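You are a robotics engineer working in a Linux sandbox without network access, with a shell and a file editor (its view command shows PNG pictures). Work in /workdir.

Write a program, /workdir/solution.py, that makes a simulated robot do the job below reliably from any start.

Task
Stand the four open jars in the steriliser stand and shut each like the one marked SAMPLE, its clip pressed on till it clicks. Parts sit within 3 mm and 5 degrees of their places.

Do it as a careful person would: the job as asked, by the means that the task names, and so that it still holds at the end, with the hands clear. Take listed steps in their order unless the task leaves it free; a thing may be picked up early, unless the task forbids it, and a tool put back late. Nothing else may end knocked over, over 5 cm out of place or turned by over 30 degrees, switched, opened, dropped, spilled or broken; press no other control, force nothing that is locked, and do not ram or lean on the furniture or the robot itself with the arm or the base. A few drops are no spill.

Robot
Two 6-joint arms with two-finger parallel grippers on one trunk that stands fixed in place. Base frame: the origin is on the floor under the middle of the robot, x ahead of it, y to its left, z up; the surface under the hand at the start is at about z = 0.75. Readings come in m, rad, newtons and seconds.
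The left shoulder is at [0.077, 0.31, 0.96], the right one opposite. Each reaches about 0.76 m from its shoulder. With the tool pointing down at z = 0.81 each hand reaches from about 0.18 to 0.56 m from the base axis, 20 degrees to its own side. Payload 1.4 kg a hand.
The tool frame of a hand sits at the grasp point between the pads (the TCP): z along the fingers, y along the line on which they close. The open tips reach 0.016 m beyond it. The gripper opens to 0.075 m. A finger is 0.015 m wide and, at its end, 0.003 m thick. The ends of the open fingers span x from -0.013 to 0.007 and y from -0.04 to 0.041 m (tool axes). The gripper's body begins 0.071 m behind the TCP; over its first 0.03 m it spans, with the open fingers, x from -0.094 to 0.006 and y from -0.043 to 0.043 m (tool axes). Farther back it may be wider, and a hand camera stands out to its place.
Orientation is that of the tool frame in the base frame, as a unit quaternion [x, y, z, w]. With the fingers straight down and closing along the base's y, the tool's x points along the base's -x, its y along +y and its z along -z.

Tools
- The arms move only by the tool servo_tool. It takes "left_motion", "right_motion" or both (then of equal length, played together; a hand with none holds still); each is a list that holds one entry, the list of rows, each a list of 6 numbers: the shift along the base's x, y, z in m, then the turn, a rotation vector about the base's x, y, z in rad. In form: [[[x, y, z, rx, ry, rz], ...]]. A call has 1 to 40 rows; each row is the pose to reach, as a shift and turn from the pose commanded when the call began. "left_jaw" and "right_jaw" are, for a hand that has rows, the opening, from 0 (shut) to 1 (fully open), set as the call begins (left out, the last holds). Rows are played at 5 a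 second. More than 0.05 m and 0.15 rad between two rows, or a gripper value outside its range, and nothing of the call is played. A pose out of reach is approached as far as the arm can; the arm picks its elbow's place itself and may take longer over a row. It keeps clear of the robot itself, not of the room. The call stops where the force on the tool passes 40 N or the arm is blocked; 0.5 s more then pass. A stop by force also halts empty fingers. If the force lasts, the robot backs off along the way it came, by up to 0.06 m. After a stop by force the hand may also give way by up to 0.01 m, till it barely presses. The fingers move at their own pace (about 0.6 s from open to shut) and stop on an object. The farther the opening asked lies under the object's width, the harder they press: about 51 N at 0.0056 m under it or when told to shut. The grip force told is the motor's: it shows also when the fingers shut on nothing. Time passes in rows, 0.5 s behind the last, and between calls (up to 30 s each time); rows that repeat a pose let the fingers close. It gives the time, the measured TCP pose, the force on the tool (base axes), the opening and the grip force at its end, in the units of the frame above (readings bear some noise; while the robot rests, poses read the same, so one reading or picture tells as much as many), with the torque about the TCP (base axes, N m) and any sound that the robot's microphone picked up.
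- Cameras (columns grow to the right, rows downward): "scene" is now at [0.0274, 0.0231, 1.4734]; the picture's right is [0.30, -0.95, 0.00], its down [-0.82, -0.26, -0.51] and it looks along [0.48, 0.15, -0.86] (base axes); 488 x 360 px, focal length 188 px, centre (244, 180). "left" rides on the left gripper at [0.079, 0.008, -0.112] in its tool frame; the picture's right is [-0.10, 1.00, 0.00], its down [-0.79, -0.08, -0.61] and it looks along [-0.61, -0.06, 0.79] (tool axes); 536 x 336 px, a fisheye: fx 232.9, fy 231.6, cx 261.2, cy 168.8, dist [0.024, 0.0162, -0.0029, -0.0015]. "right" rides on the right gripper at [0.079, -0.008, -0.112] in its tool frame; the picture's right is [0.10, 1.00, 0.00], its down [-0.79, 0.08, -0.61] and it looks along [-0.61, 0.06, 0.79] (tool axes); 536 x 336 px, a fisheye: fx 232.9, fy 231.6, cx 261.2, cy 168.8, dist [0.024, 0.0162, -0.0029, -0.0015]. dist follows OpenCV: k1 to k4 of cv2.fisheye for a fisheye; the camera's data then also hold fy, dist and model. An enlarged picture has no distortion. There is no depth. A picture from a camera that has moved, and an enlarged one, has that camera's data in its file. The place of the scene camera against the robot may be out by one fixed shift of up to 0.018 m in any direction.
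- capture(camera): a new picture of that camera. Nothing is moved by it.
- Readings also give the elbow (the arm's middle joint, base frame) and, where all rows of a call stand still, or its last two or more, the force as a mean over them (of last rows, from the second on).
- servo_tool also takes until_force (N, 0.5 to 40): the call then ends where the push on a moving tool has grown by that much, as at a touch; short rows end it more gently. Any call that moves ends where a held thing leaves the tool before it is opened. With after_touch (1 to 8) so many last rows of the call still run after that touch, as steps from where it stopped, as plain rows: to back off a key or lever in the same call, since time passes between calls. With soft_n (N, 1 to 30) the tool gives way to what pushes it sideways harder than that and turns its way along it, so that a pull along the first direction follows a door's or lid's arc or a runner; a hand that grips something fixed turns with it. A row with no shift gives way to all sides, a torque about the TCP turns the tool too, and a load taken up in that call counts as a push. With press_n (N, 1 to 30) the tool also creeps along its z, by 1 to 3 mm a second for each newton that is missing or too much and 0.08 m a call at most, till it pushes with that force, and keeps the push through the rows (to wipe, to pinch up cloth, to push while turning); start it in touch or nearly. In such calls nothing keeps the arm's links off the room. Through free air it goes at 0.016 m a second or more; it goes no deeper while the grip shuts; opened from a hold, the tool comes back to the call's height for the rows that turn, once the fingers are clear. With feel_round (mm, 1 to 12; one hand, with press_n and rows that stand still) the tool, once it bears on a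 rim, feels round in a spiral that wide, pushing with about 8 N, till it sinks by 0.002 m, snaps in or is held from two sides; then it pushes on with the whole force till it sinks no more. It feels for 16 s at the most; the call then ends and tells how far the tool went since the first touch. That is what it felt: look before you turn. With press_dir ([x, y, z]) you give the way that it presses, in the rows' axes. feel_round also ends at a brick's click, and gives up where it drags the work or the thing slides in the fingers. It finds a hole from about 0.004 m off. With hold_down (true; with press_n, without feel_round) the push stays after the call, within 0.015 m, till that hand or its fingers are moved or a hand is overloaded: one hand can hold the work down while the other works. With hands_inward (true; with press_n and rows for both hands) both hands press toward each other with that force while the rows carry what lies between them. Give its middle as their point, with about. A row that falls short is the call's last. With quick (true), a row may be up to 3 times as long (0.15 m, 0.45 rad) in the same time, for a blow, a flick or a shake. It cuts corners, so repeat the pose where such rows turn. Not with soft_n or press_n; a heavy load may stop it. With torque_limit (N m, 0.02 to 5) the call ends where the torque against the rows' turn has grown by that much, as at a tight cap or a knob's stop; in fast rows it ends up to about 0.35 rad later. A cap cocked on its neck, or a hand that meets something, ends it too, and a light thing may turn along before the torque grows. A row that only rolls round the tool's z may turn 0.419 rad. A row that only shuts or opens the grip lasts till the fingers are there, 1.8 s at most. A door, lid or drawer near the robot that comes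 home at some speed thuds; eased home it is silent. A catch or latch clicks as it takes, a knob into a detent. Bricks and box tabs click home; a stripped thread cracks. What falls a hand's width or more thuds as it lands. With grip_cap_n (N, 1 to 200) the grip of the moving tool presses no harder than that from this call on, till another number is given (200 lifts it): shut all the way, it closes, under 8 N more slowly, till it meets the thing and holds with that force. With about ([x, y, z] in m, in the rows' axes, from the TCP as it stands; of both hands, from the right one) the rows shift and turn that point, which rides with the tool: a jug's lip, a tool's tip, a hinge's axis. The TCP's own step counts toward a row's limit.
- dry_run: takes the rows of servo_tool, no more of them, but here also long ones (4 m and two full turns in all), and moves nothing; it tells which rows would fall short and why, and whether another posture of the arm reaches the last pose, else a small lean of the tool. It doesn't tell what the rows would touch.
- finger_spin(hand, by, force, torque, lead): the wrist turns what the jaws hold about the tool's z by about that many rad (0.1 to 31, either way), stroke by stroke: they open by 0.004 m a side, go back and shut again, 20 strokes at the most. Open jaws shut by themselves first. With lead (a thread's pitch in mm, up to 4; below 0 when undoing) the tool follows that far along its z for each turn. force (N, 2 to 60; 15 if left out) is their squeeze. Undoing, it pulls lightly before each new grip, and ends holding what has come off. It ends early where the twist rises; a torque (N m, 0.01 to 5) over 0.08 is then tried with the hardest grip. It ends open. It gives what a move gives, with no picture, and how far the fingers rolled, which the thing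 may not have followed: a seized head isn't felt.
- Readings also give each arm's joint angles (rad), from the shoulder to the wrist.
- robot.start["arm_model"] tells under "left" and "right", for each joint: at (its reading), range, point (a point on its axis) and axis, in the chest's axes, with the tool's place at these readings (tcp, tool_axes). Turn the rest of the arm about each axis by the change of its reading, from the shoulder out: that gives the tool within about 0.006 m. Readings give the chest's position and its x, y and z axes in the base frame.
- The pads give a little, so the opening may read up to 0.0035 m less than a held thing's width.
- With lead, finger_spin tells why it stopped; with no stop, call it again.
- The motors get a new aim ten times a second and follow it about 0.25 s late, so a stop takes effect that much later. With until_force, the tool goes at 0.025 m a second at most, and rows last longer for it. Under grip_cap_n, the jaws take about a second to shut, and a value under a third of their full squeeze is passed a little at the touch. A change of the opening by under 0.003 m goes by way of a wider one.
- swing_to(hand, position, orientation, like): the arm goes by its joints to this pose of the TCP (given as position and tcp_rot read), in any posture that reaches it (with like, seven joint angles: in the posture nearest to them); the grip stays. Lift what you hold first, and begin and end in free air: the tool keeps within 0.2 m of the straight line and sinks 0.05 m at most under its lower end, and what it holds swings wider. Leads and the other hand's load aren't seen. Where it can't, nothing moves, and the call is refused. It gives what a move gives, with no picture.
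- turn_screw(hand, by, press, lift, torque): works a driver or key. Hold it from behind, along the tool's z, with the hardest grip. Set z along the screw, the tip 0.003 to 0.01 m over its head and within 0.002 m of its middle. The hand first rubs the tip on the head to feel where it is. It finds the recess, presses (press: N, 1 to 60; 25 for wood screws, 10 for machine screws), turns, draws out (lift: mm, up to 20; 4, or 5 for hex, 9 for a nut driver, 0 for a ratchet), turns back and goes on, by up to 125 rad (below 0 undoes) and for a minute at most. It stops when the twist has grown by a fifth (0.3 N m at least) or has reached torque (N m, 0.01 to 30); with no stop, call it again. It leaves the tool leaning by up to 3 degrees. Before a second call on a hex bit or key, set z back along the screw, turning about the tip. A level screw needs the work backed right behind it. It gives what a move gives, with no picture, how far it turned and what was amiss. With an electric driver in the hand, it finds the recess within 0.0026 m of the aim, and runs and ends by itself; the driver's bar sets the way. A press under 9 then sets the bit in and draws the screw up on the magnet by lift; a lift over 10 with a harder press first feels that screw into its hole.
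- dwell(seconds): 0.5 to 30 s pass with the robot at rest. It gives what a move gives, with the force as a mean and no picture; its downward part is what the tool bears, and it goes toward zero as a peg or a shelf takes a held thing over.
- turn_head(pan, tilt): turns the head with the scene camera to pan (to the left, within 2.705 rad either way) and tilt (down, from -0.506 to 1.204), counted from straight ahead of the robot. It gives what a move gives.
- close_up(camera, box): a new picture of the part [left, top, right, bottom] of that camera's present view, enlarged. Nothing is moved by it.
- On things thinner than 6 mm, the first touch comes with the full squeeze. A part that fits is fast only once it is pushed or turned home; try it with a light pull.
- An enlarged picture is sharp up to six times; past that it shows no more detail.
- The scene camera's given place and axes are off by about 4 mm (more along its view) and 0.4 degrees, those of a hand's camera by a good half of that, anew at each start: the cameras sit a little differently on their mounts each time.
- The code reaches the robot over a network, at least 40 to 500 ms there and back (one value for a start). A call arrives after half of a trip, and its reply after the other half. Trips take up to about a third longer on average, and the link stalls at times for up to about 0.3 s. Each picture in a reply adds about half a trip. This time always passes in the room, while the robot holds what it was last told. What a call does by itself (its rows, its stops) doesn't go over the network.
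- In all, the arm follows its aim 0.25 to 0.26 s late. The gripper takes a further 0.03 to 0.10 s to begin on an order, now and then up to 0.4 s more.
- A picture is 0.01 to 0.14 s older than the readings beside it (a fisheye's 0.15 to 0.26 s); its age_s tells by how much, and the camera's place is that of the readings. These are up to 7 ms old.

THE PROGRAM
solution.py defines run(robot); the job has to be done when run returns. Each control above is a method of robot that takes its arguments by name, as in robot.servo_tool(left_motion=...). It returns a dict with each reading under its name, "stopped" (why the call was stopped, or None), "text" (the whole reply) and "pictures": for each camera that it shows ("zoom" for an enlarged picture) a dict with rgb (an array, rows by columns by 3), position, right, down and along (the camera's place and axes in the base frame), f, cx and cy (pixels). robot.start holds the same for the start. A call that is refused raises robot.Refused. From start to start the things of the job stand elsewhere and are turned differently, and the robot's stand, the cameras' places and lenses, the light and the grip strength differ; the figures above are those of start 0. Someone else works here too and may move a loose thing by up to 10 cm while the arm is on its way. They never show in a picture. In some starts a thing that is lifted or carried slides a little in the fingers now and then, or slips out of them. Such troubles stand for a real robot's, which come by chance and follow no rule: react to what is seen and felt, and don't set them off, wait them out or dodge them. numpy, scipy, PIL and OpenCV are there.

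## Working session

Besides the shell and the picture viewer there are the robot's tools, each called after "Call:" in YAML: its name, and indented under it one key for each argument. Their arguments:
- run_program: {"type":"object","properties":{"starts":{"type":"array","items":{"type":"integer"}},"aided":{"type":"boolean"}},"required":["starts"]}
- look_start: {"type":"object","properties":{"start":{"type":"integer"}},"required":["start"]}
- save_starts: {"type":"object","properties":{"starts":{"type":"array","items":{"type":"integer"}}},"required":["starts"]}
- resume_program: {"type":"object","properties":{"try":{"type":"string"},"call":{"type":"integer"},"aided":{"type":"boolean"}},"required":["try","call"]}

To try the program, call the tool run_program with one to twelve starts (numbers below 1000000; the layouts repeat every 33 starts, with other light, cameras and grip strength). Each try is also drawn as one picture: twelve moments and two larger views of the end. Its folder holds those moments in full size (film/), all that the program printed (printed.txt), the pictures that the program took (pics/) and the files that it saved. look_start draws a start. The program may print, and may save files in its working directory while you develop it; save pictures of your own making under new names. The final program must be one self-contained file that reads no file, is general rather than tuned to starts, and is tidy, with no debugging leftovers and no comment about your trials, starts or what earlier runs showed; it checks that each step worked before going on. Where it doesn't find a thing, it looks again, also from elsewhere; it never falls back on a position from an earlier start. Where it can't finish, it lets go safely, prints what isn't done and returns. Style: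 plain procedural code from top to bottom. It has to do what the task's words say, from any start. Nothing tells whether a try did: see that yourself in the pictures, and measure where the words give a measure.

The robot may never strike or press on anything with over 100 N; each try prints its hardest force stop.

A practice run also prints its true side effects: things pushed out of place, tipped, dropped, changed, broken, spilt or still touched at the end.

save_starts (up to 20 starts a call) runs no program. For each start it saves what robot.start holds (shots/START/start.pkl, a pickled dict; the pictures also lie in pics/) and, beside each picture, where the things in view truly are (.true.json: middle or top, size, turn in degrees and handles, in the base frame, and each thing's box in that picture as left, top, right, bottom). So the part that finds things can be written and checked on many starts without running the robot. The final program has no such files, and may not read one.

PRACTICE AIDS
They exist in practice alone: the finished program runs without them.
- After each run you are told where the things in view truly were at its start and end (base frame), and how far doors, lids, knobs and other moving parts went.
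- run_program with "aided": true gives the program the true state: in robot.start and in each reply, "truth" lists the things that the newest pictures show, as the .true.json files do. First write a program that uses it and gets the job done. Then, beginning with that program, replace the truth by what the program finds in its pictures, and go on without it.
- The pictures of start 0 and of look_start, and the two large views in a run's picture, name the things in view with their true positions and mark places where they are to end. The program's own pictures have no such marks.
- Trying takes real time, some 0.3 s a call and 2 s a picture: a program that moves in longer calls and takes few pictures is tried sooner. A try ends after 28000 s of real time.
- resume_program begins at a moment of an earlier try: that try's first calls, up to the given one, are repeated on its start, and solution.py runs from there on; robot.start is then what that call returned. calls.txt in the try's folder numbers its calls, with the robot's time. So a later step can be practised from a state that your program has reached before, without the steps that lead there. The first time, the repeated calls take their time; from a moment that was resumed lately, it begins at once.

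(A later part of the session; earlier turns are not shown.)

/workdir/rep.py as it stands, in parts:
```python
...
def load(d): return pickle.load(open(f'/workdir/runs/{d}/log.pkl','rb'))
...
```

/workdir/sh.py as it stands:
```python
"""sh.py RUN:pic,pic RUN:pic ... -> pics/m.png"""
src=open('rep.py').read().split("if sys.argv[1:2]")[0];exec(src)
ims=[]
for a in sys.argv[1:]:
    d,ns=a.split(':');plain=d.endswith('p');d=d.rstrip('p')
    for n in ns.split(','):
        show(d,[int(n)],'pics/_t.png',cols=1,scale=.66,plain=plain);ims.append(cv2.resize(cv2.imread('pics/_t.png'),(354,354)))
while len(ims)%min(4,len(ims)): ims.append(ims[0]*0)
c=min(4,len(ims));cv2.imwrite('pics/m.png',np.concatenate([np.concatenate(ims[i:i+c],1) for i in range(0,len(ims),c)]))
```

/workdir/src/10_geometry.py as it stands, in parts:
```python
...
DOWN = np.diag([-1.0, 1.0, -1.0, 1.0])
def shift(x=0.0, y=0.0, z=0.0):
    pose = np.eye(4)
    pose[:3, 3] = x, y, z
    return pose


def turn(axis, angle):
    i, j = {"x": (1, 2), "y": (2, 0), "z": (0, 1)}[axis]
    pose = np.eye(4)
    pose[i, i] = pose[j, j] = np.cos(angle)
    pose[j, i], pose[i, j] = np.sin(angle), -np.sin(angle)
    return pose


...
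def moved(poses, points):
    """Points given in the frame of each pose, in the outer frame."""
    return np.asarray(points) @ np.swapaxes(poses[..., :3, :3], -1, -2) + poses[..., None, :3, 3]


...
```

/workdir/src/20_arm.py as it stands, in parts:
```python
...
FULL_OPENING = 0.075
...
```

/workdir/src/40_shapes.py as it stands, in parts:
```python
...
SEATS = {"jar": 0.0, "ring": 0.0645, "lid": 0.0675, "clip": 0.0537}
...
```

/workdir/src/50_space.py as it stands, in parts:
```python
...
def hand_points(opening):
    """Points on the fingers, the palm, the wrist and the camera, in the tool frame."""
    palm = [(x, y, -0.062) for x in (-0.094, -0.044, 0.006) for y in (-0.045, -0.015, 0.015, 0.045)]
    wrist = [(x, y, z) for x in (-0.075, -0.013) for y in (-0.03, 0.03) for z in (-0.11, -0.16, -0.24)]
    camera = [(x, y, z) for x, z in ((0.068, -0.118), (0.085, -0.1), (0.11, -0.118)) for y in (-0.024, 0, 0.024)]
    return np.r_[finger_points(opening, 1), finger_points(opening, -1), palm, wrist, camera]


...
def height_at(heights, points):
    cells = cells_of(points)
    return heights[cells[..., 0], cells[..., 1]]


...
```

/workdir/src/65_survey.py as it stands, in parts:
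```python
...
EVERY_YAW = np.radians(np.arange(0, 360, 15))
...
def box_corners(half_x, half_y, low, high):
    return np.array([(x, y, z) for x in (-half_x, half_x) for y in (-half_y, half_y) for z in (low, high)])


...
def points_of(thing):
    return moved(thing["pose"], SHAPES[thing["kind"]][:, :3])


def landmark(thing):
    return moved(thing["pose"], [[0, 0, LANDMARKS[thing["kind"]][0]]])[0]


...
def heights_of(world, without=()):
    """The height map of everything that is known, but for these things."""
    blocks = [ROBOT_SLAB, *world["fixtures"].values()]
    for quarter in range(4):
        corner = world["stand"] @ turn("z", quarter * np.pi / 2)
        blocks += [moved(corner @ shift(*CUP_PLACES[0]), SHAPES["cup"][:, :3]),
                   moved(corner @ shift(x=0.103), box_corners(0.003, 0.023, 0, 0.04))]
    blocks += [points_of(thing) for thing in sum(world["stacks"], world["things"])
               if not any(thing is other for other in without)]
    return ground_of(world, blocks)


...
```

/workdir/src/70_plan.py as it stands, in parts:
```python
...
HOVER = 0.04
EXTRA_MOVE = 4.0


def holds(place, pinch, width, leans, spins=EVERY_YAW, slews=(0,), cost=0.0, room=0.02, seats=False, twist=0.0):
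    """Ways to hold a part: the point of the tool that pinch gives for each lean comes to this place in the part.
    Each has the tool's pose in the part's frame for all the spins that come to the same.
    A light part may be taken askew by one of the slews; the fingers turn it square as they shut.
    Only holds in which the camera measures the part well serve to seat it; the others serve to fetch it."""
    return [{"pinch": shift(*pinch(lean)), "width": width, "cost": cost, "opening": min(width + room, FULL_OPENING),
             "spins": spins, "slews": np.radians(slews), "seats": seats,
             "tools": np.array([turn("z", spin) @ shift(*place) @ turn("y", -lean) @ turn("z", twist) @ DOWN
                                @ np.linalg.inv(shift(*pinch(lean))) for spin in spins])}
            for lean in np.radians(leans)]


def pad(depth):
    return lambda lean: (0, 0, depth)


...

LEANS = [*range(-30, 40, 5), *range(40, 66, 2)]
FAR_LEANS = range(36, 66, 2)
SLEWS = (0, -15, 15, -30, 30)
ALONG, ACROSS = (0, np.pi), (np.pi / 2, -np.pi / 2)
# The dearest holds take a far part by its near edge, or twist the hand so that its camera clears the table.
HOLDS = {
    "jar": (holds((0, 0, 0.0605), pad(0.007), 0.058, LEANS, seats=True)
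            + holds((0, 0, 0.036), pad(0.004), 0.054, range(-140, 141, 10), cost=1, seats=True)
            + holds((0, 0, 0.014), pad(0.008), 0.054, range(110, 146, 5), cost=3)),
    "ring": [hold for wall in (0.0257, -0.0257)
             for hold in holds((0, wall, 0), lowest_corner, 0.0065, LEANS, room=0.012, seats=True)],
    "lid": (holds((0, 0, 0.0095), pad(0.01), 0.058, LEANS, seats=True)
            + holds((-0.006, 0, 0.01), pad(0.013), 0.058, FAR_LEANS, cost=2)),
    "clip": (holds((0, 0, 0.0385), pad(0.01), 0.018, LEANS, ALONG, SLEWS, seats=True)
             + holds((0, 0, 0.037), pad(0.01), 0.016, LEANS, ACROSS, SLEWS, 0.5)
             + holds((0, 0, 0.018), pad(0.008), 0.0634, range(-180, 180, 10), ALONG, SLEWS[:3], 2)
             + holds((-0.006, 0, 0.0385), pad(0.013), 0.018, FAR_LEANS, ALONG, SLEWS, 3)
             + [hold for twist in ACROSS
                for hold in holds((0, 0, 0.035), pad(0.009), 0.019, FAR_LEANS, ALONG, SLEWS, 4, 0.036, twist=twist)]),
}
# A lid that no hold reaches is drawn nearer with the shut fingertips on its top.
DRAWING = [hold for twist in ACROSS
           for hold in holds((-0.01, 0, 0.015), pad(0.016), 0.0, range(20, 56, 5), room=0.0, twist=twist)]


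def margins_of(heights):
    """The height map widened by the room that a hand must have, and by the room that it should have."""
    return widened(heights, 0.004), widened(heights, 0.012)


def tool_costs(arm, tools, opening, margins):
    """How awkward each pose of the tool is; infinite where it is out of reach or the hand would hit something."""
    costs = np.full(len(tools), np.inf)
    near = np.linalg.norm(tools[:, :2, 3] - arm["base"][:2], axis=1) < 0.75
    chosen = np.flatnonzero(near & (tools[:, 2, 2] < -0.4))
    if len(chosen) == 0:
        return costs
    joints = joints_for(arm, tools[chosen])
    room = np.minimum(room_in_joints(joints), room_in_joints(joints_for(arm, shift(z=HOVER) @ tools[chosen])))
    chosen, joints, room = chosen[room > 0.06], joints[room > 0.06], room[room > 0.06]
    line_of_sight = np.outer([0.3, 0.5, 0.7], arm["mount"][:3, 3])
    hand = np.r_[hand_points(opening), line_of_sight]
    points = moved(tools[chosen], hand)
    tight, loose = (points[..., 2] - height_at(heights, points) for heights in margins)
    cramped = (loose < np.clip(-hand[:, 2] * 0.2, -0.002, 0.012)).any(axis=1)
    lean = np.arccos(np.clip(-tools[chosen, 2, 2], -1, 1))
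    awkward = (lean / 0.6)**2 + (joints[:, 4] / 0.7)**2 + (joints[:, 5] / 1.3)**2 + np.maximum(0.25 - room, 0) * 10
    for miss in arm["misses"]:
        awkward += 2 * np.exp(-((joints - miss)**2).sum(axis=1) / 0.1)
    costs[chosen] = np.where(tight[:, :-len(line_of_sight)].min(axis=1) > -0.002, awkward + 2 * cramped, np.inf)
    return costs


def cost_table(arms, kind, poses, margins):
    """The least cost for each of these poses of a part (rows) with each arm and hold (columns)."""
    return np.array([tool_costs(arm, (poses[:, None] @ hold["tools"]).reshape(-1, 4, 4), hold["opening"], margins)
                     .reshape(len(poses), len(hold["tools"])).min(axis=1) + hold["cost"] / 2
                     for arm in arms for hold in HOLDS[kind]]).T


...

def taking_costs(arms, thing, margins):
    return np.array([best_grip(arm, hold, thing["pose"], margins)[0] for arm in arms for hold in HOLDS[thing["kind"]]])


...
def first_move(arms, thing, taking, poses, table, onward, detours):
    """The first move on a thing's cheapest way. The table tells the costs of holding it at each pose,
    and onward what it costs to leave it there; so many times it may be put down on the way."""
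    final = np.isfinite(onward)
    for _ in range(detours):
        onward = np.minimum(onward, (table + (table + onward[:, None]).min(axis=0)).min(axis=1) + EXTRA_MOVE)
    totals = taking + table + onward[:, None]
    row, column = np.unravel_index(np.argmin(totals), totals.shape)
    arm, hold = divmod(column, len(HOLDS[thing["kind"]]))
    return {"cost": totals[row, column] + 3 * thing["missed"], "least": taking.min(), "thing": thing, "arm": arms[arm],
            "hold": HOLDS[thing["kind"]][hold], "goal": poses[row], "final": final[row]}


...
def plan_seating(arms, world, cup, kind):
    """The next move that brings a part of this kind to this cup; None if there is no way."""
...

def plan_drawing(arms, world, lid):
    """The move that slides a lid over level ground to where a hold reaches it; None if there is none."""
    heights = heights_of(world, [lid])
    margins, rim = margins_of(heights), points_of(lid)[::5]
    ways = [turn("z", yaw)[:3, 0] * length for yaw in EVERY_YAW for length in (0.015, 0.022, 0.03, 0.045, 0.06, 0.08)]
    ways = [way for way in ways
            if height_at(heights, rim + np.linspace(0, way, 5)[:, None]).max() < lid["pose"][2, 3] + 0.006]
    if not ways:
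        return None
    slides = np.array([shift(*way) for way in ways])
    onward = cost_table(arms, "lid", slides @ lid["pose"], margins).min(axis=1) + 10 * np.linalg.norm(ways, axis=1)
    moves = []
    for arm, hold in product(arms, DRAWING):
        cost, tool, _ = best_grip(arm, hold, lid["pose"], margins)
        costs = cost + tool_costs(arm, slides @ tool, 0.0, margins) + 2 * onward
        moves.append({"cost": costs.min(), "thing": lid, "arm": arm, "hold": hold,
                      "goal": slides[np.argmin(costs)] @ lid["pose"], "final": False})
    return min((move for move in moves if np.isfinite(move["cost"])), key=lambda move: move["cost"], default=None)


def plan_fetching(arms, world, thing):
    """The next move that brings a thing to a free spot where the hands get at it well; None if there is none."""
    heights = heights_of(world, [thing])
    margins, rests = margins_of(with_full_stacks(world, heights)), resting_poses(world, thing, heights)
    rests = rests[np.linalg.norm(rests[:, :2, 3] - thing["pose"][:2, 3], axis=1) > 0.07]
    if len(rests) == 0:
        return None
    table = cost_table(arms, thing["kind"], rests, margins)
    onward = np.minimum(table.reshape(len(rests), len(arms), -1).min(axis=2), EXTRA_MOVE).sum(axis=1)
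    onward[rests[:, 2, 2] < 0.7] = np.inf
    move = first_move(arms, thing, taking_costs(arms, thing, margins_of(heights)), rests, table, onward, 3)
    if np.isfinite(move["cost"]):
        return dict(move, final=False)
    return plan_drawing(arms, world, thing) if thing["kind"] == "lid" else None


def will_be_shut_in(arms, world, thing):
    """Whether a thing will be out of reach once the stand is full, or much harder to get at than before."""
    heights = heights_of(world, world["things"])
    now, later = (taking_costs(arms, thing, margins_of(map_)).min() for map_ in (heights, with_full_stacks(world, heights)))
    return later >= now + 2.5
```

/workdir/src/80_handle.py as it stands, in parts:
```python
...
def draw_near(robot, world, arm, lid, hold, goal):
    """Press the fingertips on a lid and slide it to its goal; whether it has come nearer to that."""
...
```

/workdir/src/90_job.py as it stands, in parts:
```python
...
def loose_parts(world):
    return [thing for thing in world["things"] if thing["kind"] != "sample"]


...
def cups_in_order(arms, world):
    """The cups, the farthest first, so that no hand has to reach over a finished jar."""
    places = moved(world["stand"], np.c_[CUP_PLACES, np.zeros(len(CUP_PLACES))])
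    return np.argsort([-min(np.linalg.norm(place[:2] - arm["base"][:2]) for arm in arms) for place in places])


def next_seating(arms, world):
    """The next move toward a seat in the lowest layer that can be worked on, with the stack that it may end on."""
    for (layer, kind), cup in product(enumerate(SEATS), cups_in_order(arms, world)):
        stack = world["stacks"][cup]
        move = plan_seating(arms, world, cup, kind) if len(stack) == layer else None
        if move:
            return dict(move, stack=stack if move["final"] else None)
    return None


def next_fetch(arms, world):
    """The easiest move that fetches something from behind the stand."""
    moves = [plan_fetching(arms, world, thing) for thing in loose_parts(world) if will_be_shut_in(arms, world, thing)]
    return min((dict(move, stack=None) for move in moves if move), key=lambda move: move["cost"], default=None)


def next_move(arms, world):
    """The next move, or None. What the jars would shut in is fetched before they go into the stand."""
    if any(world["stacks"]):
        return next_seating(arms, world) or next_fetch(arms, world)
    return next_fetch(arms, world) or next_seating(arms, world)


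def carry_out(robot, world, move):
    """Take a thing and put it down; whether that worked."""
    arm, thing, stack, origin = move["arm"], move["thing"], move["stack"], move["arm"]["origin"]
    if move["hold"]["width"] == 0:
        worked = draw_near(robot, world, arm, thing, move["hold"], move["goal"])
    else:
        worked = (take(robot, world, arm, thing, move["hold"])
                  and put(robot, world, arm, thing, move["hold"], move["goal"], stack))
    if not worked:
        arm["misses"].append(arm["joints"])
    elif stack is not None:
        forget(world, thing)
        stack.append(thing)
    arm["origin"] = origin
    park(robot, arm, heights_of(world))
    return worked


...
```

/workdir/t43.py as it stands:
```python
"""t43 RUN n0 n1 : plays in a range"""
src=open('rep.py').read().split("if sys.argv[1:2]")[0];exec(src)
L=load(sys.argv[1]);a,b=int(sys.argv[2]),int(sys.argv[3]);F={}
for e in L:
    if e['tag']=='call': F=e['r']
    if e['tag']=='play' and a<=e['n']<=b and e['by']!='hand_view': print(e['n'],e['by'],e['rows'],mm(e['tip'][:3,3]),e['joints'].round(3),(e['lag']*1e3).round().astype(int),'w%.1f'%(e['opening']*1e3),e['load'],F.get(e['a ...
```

View /workdir/pics/m.png

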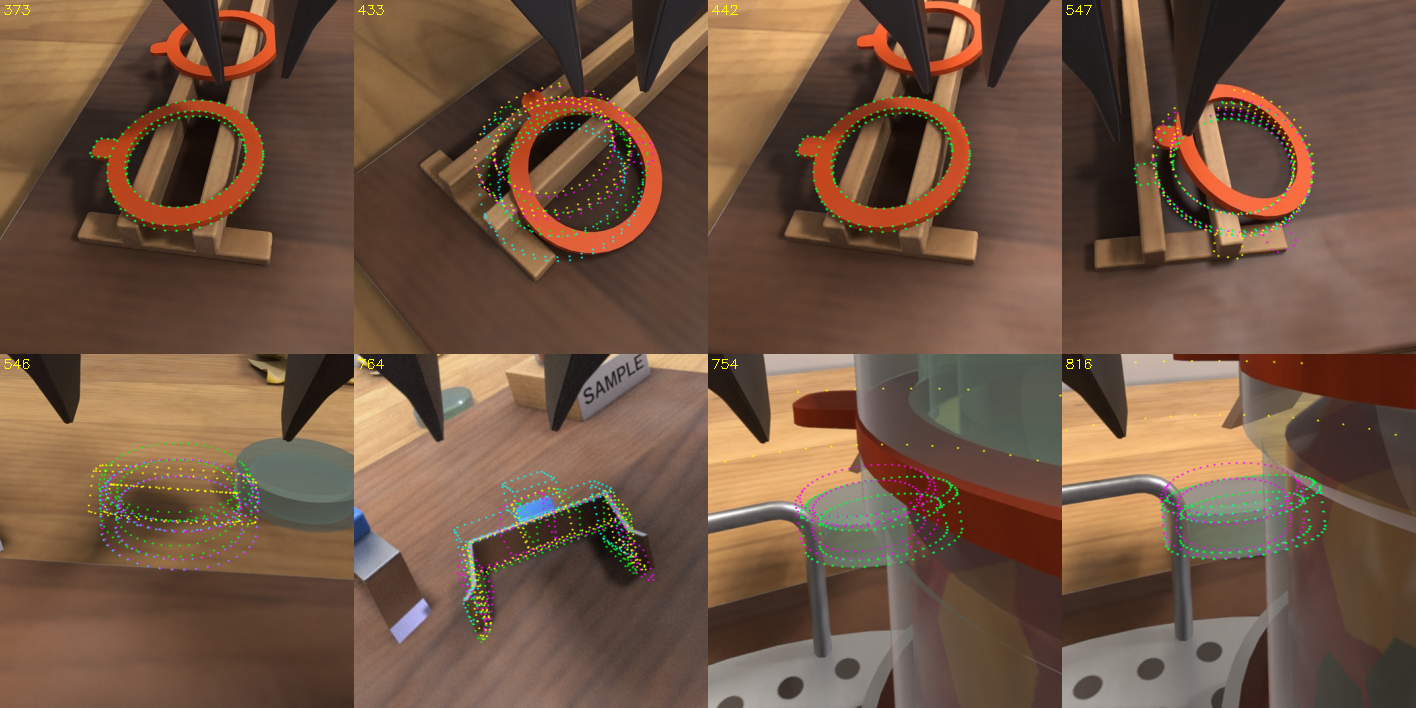

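```bash
cd /workdir
cp -r src /tmp/src_bak2; python3 t43.py 026_start66 263 266 | cut -c1-140; python3 t43.py 026_start78 340 342 | cut -c1-140; python3 t43.py 026_start80 145 147 | cut -c1-140; cat t21.py; cat dev.py | head -30; python3 - <<'EOF'
import sys;sys.argv=['x','z']
src=open('/workdir/rep.py').read().split("if sys.argv[1:2]")[0];exec(src)
L=load('026_start67')
arms,world=pickle.loads([e for e in L if e['tag']=='state'][5]['state'])
for e in L:
    if e['tag']=='play' and e['by']=='creep' and e['n'] in (236,249,262):
        T=np.linalg.inv(e['tip'])@world['stand']
        for q in range(4):
            P=moved(T@turn('z',q*np.pi/2),[(.103,y,.04) for y in(-.022,0,.022)])
            if np.linalg.norm(P[1])<.2: print(e['n'],'handle',(P*1e3).round().tolist())
EOF
```

```text
263 rise 9 (625.3 270.1 779.5) [-0.045  1.002  0.917  0.712  0.024  0.044] [  0 -63 -10  -2  -2   1] w56.8 1.5 [6.5, -0.9, -5.8]
264 travel 10 (608.5 270.0 893.7) [-0.047  0.795  0.864  0.909  0.024  0.044] [0 0 0 0 0 0] w0.0 1.5 [0.9, 0.6, 0.9]
265 set_jaws 5 (608.4 270.2 893.5) [-0.047  0.795  0.864  0.909  0.024  0.044] [0 0 0 0 0 0] w74.7 1.5 [0.8, 0.5, 1.0]
266 rise 8 (600.3 270.4 996.9) [-0.046  0.726  0.866  0.906  0.024  0.042] [ -1 -50  -1  -2  -2  -4] w74.7 0.0 [5.4, 0.2, -1.7]
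340 set_jaws 5 (377.3 338.9 828.0) [ 0.126  0.34   2.039  0.541 -0.056 -0.119] [  5   4   4 -20  -4   4] w56.8 0.0 [-0.9, -1.9, 1.7]
341 rise 7 (385.5 339.1 796.1) [ 0.125  0.229  2.036  0.589 -0.056 -0.119] [0 0 0 0 0 0] w0.0 1.5 [0.7, -0.4, -0.5]
342 set_jaws 5 (385.5 339.3 796.1) [ 0.126  0.229  2.036  0.589 -0.056 -0.119] [0 0 0 0 0 0] w74.8 1.5 [0.2, -0.9, 0.2]
145 rise 7 (660.3 80.3 782.8) [-0.36   1.172  0.857  0.372  0.049  0.072] [  3 -49  -1  15  -5  -2] w56.7 0.3 [7.7, -2.8, -4.3]
146 travel 10 (649.3 84.8 882.4) [-0.359  0.973  0.859  0.538  0.048  0.07 ] [0 0 0 0 0 0] w0.0 0.3 [0.9, -0.9, 0.5]
147 set_jaws 5 (649.2 84.5 882.3) [-0.359  0.974  0.859  0.538  0.047  0.07 ] [0 0 0 0 0 0] w75.0 0.3 [-2.0, 0.2, -0.4]
# planner over the layouts as the finder saw them
from data import *
from t36 import state
import copy
def mk(s):
    arms,w,T=pickle.load(open(f'pics/w{s}.pkl','rb'))
    S=[t for t in T if 'stand' in t['name']];off=np.r_[w['stand'][:2,3]-S[0]['centre'][:2],0] if S else np.zeros(3)
    arms=new_arms(pickle.load(open(f'shots/{s}/start.pkl','rb')))
    for a in arms: a['origin']=off
    for t in w['things']: t['missed']=0
    return arms,w
def lab(m):
    tz=m['hold']['tools'][0]
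    return '%s%d%s'%(m['arm']['name'][0].upper(),round(np.degrees(np.arctan2(tz[0,2] if abs(tz[1,2])<1e-6 else tz[1,2],-tz[2,2]))),'' if m['hold']['seats'] else 'f%g'%m['hold']['cost'])
def nm(t): return '%s%d/%d'%(t['kind'][0],t['pose'][0,3]*100,t['pose'][1,3]*100)
exec(open('src/90_job.py').read())
if __name__=='__main__':
  for s in [int(a) for a in sys.argv[1:]] or range(33):
    arms,w=mk(s);t0=time.time();o='';n=0
    for n in range(40):
        m=next_move(arms,w)
        if m is None: break
        th=m['thing'];was=nm(th);th['pose']=m['goal']
        if m['stack'] is None: o+='%s:%s(%.0f)>%s '%(was,lab(m),m['cost'],nm(th))
        else:
            if m['cost']>5.5: o+='%s:%s(%.0f) '%(was,lab(m),m['cost'])
            forget(w,th);m['stack'].append(th)
    left=[nm(t) for t in w['things'] if t['kind']!='sample']
    print(s,n,o,'FAIL '+','.join(left) if left or n<16 else '','%.0fs'%(time.time()-t0),flush=True)
"""development helpers (not part of the solution)"""
import os
os.environ['OMP_NUM_THREADS']='1';os.environ['OPENBLAS_NUM_THREADS']='1'
import glob,pickle,time,json,sys
for _f in sorted(glob.glob('/workdir/src/[0-8]*.py')): exec(compile(open(_f).read(),_f,'exec'))
from mont import montage
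np.set_printoptions(precision=4,suppress=True,linewidth=170)
cv2.setNumThreads(1)
def draw(camera,items,scale=1,cover=None):
    im=cv2.resize(camera['rgb'][...,::-1],None,fx=scale,fy=scale,interpolation=cv2.INTER_CUBIC).copy()
    cov=np.zeros(camera['rgb'].shape[:2],bool) if cover is None else cover
    for shape,pose,col in items:
        if isinstance(shape,str): shape=SHAPES[shape]
        _,px,n,w=visible_edges(camera,shape,pose,cov)
        for u in px: cv2.circle(im,tuple(int(v) for v in (u*scale-.5)*8),7,col,-1,cv2.LINE_AA,3)
    return im
def pics(x):
    if isinstance(x,dict):
        if 'rgb' in x: return [x]
        return sum([pics(v) for v in x.values()],[])
    if isinstance(x,(list,tuple)): return sum([pics(v) for v in x],[])
    return []
236 handle [[-15.0, 33.0, -79.0], [-34.0, 40.0, -88.0], [-52.0, 47.0, -98.0]]
236 handle [[120.0, 76.0, -126.0], [108.0, 64.0, -111.0], [96.0, 51.0, -97.0]]
249 handle [[-18.0, 31.0, -79.0], [-37.0, 38.0, -88.0], [-56.0, 44.0, -97.0]]
249 handle [[115.0, 76.0, -128.0], [104.0, 64.0, -113.0], [93.0, 52.0, -98.0]]
262 handle [[-19.0, 31.0, -78.0], [-38.0, 37.0, -87.0], [-57.0, 44.0, -96.0]]
262 handle [[113.0, 75.0, -130.0], [102.0, 63.0, -115.0], [91.0, 50.0, -100.0]]
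```

```bash
cd /workdir && python3 - <<'EOF'
def sub(p,a,b,n=1):
    s=open(p).read();assert s.count(a)==n,(p,a,s.count(a));open(p,'w').write(s.replace(a,b))
def between(p,a,b,new):
    s=open(p).read();i=s.index(a);j=s.index(b,i);open(p,'w').write(s[:i]+new+s[j:])
P='src/70_plan.py'
between(P,'def holds(','def pad(','''def holds(place, pinch, width, leans, spins=EVERY_YAW, twist=0.0, room=0.02, **traits):
    """Ways to hold a part: the point of the tool that pinch gives for each lean comes to this place in the part.
    Each has the tool's pose in the part's frame for all the spins that come to the same. The traits are
    play: how far from the width the fingers may come to rest;
    slews: the yaws and tilts by which a light part may be taken askew, for the fingers to turn it square;
    upright: whether the hold only works on a part that stands;
    seats: whether the camera measures the part well enough in it to seat it. The others serve to fetch it."""
    return [{"pinch": shift(*pinch(lean)), "width": width, "opening": min(width + room, FULL_OPENING), "spins": spins,
             "tools": np.array([turn("z", spin) @ shift(*place) @ turn("y", -lean) @ turn("z", twist) @ DOWN
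                                @ np.linalg.inv(shift(*pinch(lean))) for spin in spins]),
             "cost": 0.0, "play": 0.003, "slews": [(0, 0)], "upright": False, "seats": False, **traits}
            for lean in np.radians(leans)]


''')
between(P,'LEANS = [','def margins_of(','''LEANS = [*range(-30, 40, 5), *range(40, 66, 2)]
FAR_LEANS = range(36, 66, 2)
ALONG, ACROSS = (0, np.pi), (np.pi / 2, -np.pi / 2)
SLANTS = np.radians([32, 49, -32, -49])
SLEWS = [(0, 0), (0.26, 0), (-0.26, 0)]
TIPPED = [(yaw, tilt) for yaw, _ in SLEWS for tilt in (0, 0.45, -0.45, 0.55, -0.55, 0.65, -0.65)]
KNOB = {"slews": SLEWS, "upright": True}
# The dearer holds turn a part over, take a far one by its near edge, or twist the hand to keep its camera up.
HOLDS = {
    "jar": [*holds((0, 0, 0.0605), pad(0.007), 0.057, LEANS, seats=True),
            *holds((0, 0, 0.036), pad(0.004), 0.055, range(-140, 141, 10), cost=1, seats=True),
            *holds((0, 0, 0.014), pad(0.008), 0.053, range(110, 146, 5), cost=3)],
    "ring": [*holds((0, 0.0257, 0), lowest_corner, 0.0052, LEANS, room=0.0133, seats=True),
             *holds((0, -0.0257, 0), lowest_corner, 0.0052, LEANS, room=0.0133, seats=True)],
    "lid": [*holds((0, 0, 0.0095), pad(0.01), 0.057, LEANS, seats=True),
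            *holds((-0.006, 0, 0.01), pad(0.013), 0.056, FAR_LEANS, cost=2)],
    "clip": [*holds((0, 0, 0.0385), pad(0.01), 0.017, LEANS, ALONG, seats=True, **KNOB),
             *holds((0, 0, 0.037), pad(0.01), 0.015, LEANS, ACROSS, cost=0.5, **KNOB),
             *holds((0, 0, 0.018), pad(0.008), 0.066, range(-180, 180, 10), ALONG, cost=2, play=0.006, slews=SLEWS),
             *holds((-0.004, 0, 0.0385), pad(0.013), 0.017, FAR_LEANS, ALONG, cost=3, **KNOB),
             *holds((-0.024, 0, 0.027), pad(0.01), 0.0155, FAR_LEANS, ACROSS, cost=3, **KNOB),
             *(hold for slant in SLANTS for hold in holds((0, 0, 0.0385), pad(0.01), 0.022, LEANS[6::2],
                                                          slant + ALONG, cost=3, upright=True)),
             *(hold for twist in ACROSS for hold in holds((0, 0, 0.035), pad(0.009), 0.012, [90], ALONG, twist, 0.04,
                                                          cost=5, slews=TIPPED))],
}
# A lid that no hold reaches is pushed along the table with the shut fingertips.
PUSHES = [hold for twist in (0, *ACROSS) for hold in holds((0, 0, 0.006), pad(0.016), 0.0, range(20, 60, 5), twist=twist)]


''')
sub(P,'''    line_of_sight = np.outer([0.3, 0.5, 0.7], arm["mount"][:3, 3])
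    hand = np.r_[hand_points(opening), line_of_sight]
    points = moved(tools[chosen], hand)
''','''    hand, sight = hand_points(opening), moved(tools[chosen], np.linspace([0.03, 0, 0], arm["mount"][:3, 3], 6)[1:-1])
    points = moved(tools[chosen], hand)
''')
sub(P,'''    lean = np.arccos(''','''    blind = (sight[..., 2] + 0.012 < height_at(margins[0], sight)).any(axis=1)
    lean = np.arccos(''')
sub(P,'''np.where(tight[:, :-len(line_of_sight)].min(axis=1) > -0.002, awkward + 2 * cramped, np.inf)''','''np.where(tight.min(axis=1) > -0.002, awkward + 2 * cramped + 4 * blind, np.inf)''')
between(P,'def cost_table(','def taking_costs(','''def hold_costs(arm, hold, poses, margins):
    """How awkward a hold is for each of these poses of a part (rows) in each of its spins (columns)."""
    costs = tool_costs(arm, (poses[:, None] @ hold["tools"]).reshape(-1, 4, 4), hold["opening"], margins)
    costs = costs.reshape(len(poses), len(hold["tools"])) + hold["cost"] / 2
    return np.where(hold["upright"] & (poses[:, 2, 2:3] < 0.7), np.inf, costs)


def cost_table(arms, kind, poses, margins):
    """The least cost for each of these poses of a part (rows) with each arm and hold (columns)."""
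    return np.array([hold_costs(arm, hold, poses, margins).min(axis=1) for arm in arms for hold in HOLDS[kind]]).T


def best_grip(arm, hold, pose, margins):
    """The cost of taking a part with this hold, the tool's pose for it, and the part's pose in the fingers."""
    pinch = shift(*(hold["tools"][0] @ hold["pinch"])[:3, 3])
    pivot = shift(*(pose @ pinch)[:3, 3])
    slewed = np.array([pivot @ turn("z", yaw) @ np.linalg.inv(pivot) @ pose @ pinch @ turn("y", tilt) @ np.linalg.inv(pinch)
                       for yaw, tilt in hold["slews"]])
    costs = hold_costs(arm, hold, slewed, margins) + (np.square(hold["slews"]) @ [11, 2])[:, None]
    slew, spin = np.unravel_index(np.argmin(costs), costs.shape)
    return costs[slew, spin], slewed[slew] @ hold["tools"][spin], np.linalg.inv(hold["tools"][spin])


''')
between(P,'def plan_drawing(','def plan_fetching(','''def plan_pushing(arms, world, lid):
    """The move that pushes a lid over level ground toward where a hold reaches it; None if there is none."""
    heights, pose, moves = heights_of(world, [lid]), lid["pose"], []
    margins, with_lid, rim = margins_of(heights), margins_of(heights_of(world)), points_of(lid)[::5]
    for way in (turn("z", yaw)[:3, 0] for yaw in EVERY_YAW):
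        lengths = np.arange(0.01, 0.12, 0.01)
        level = height_at(heights, rim + np.outer(lengths, way)[:, None]).max(axis=1) < landmark(lid)[2]
        lengths = lengths[np.cumprod(level) > 0]
        goals = np.reshape([shift(*way * length) @ pose for length in lengths], (-1, 4, 4))
        onward = cost_table(arms, "lid", goals, margins).min(axis=1) + 50 * lengths
        if np.isfinite(onward).any():
            stroke = way * min(lengths[np.argmin(onward)], 0.035)
            for arm, push in product(arms, PUSHES):
                tools = shift(*-way * (0.029 + PUSH_GAP)) @ pose @ push["tools"]
                costs = (tool_costs(arm, tools, 0.0, with_lid) + 2 * onward.min()
                         + tool_costs(arm, shift(*stroke + way * PUSH_GAP) @ tools, 0.0, margins))
                hold = dict(push, opening=0.0, tools=np.linalg.inv(pose) @ tools[[np.argmin(costs)]])
                moves.append({"cost": costs.min(), "thing": lid, "arm": arm, "hold": hold, "goal": shift(*stroke) @ pose})
    return min((move for move in moves if np.isfinite(move["cost"])), key=lambda move: move["cost"], default=None)


''')
sub(P,'''    if np.isfinite(move["cost"]):
        return dict(move, final=False)
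    return plan_drawing(arms, world, thing) if thing["kind"] == "lid" else None
''','''    if np.isfinite(move["cost"]):
        return move
    return plan_pushing(arms, world, thing) if thing["kind"] == "lid" else None
''')
sub(P,'EXTRA_MOVE = 4.0\n','EXTRA_MOVE = 4.0\nPUSH_GAP = 0.009\n')
sub(P,'''    """The first move on a thing's cheapest way. The table tells the costs of holding it at each pose,
    and onward what it costs to leave it there; so many times it may be put down on the way."""
''','''    """The first move on a thing's cheapest way, and the number of the pose that it ends at. The table tells the
    costs of holding it at each pose, and onward those of leaving it there. It may be put down on so many detours."""
''')
sub(P,'''    final = np.isfinite(onward)
''','')
sub(P,'''"goal": poses[row], "final": final[row]}''','''"goal": poses[row], "stack": None, "row": row}''')
sub(P,''', and the number of the pose that it ends at. The table tells the
    costs of holding it at each pose, and onward those of leaving it there. It may be put down on so many detours."""''','''. The table tells the costs of holding it at each pose (row),
    and onward what it costs to leave it there; so many times it may be put down on the way."""''')
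sub(P,'''            break
    return move
''','''            break
    return dict(move, stack=world["stacks"][cup]) if move and move["row"] < len(seats) else move
''')
sub(P,'''                moves.append({"cost": costs.min(), "thing": lid, "arm": arm, "hold": hold, "goal": shift(*stroke) @ pose})
''','''                moves.append({"cost": costs.min(), "thing": lid, "arm": arm, "hold": hold,
                              "goal": shift(*stroke) @ pose, "stack": None})
''')
J='src/90_job.py'
between(J,'def next_seating(','def next_move(','''def next_seating(arms, world):
    """The next move toward a seat in the lowest layer that can be worked on; None if there is none."""
    moves = (plan_seating(arms, world, cup, kind) for layer, kind in enumerate(SEATS)
             for cup in cups_in_order(arms, world) if len(world["stacks"][cup]) == layer)
    return next(filter(None, moves), None)


def next_fetch(arms, world):
    """The easiest move that fetches something from behind the stand; None if there is none."""
    moves = (plan_fetching(arms, world, thing) for thing in loose_parts(world) if will_be_shut_in(arms, world, thing))
    return min(filter(None, moves), key=lambda move: move["cost"], default=None)


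''')
sub(J,'draw_near(','push(')
S='src/50_space.py'
between(S,'    palm = [','    camera = [','''    palm = [(x, y, -0.062) for x in (-0.094, -0.069, -0.044, -0.019, 0.006) for y in (-0.045, -0.015, 0.015, 0.045)]
    body = [(x, y, -0.088) for x in (-0.094, -0.069, -0.044, -0.019, 0.006) for y in (-0.043, 0.043)]
    wrist = [(-0.044 + x, y, z) for x, y in ((-0.031, 0), (0, -0.031), (0, 0.031), (0.031, -0.02), (0.031, 0.02))
             for z in (-0.115, -0.15, -0.24)]
''')
sub(S,'palm, wrist, camera]','palm, body, wrist, camera]')
sub('src/65_survey.py','box_corners(0.003, 0.023, 0, 0.04)','box_corners(0.009, 0.024, 0, 0.04)')
EOF
sed -i "s/'' if m\['hold'\]\['seats'\] else 'f%g'%m\['hold'\]\['cost'\]/'' if m['hold']['seats'] else 'f%g.%d'%(m['hold']['cost'],m['hold']['width']*1e3)/" t21.py
(timeout 550 python3 t21.py 1 14 12 26 > /tmp/a.txt 2>&1 &  timeout 550 python3 t21.py 11 0 4 23 32 > /tmp/b.txt 2>&1; wait); cat /tmp/a.txt /tmp/b.txt
```

```text
1 20 j70/6:L54(5)>j37/-8 l70/-2:R48f2.56(13)>l36/24 c48/-13:R0f0.5.15(6)>c37/-14 c71/-22:R46f0.5.15(10)>c37/0   32s
14 14  FAIL c70/-3,l69/2 21s
12 15 c72/14:L44f3.22(14)>c41/-1 j73/30:L50(6)  FAIL c74/4,l74/-15 30s
26 15  FAIL c70/5 20s
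11 20 j68/13:L130f3.53(18)>j42/0 j42/0:R56(8) c38/-19:R0(5)>c45/-6 c58/0:R30f0.5.15(6)>c35/0 c69/0:R52f3.15(13)>c35/0   48s
0 20 c58/7:L130f2.66(21)>c30/-16 l52/-12:R10(4)>l36/-1 c59/0:R44f0.5.15(7)>c36/1 c30/-16:R50f2.66(14)>c33/31   35s
4 19 c61/5:L30(3)>c31/-8 c65/-17:R-130f2.66(28)>c33/-32 c33/-32:L-40f2.66(14)>c31/27   28s
23 19 j59/22:L110(12)>j27/31 c55/-26:R110f2.66(23)>c27/-27 c27/-27:R50f2.66(13)>c29/31   42s
32 18 l25/16:L0(2)>l34/-5 l20/-16:L-25(7) c54/0:R42(6) c55/-9:R35f0.5.15(6)>c34/-2   38s
```

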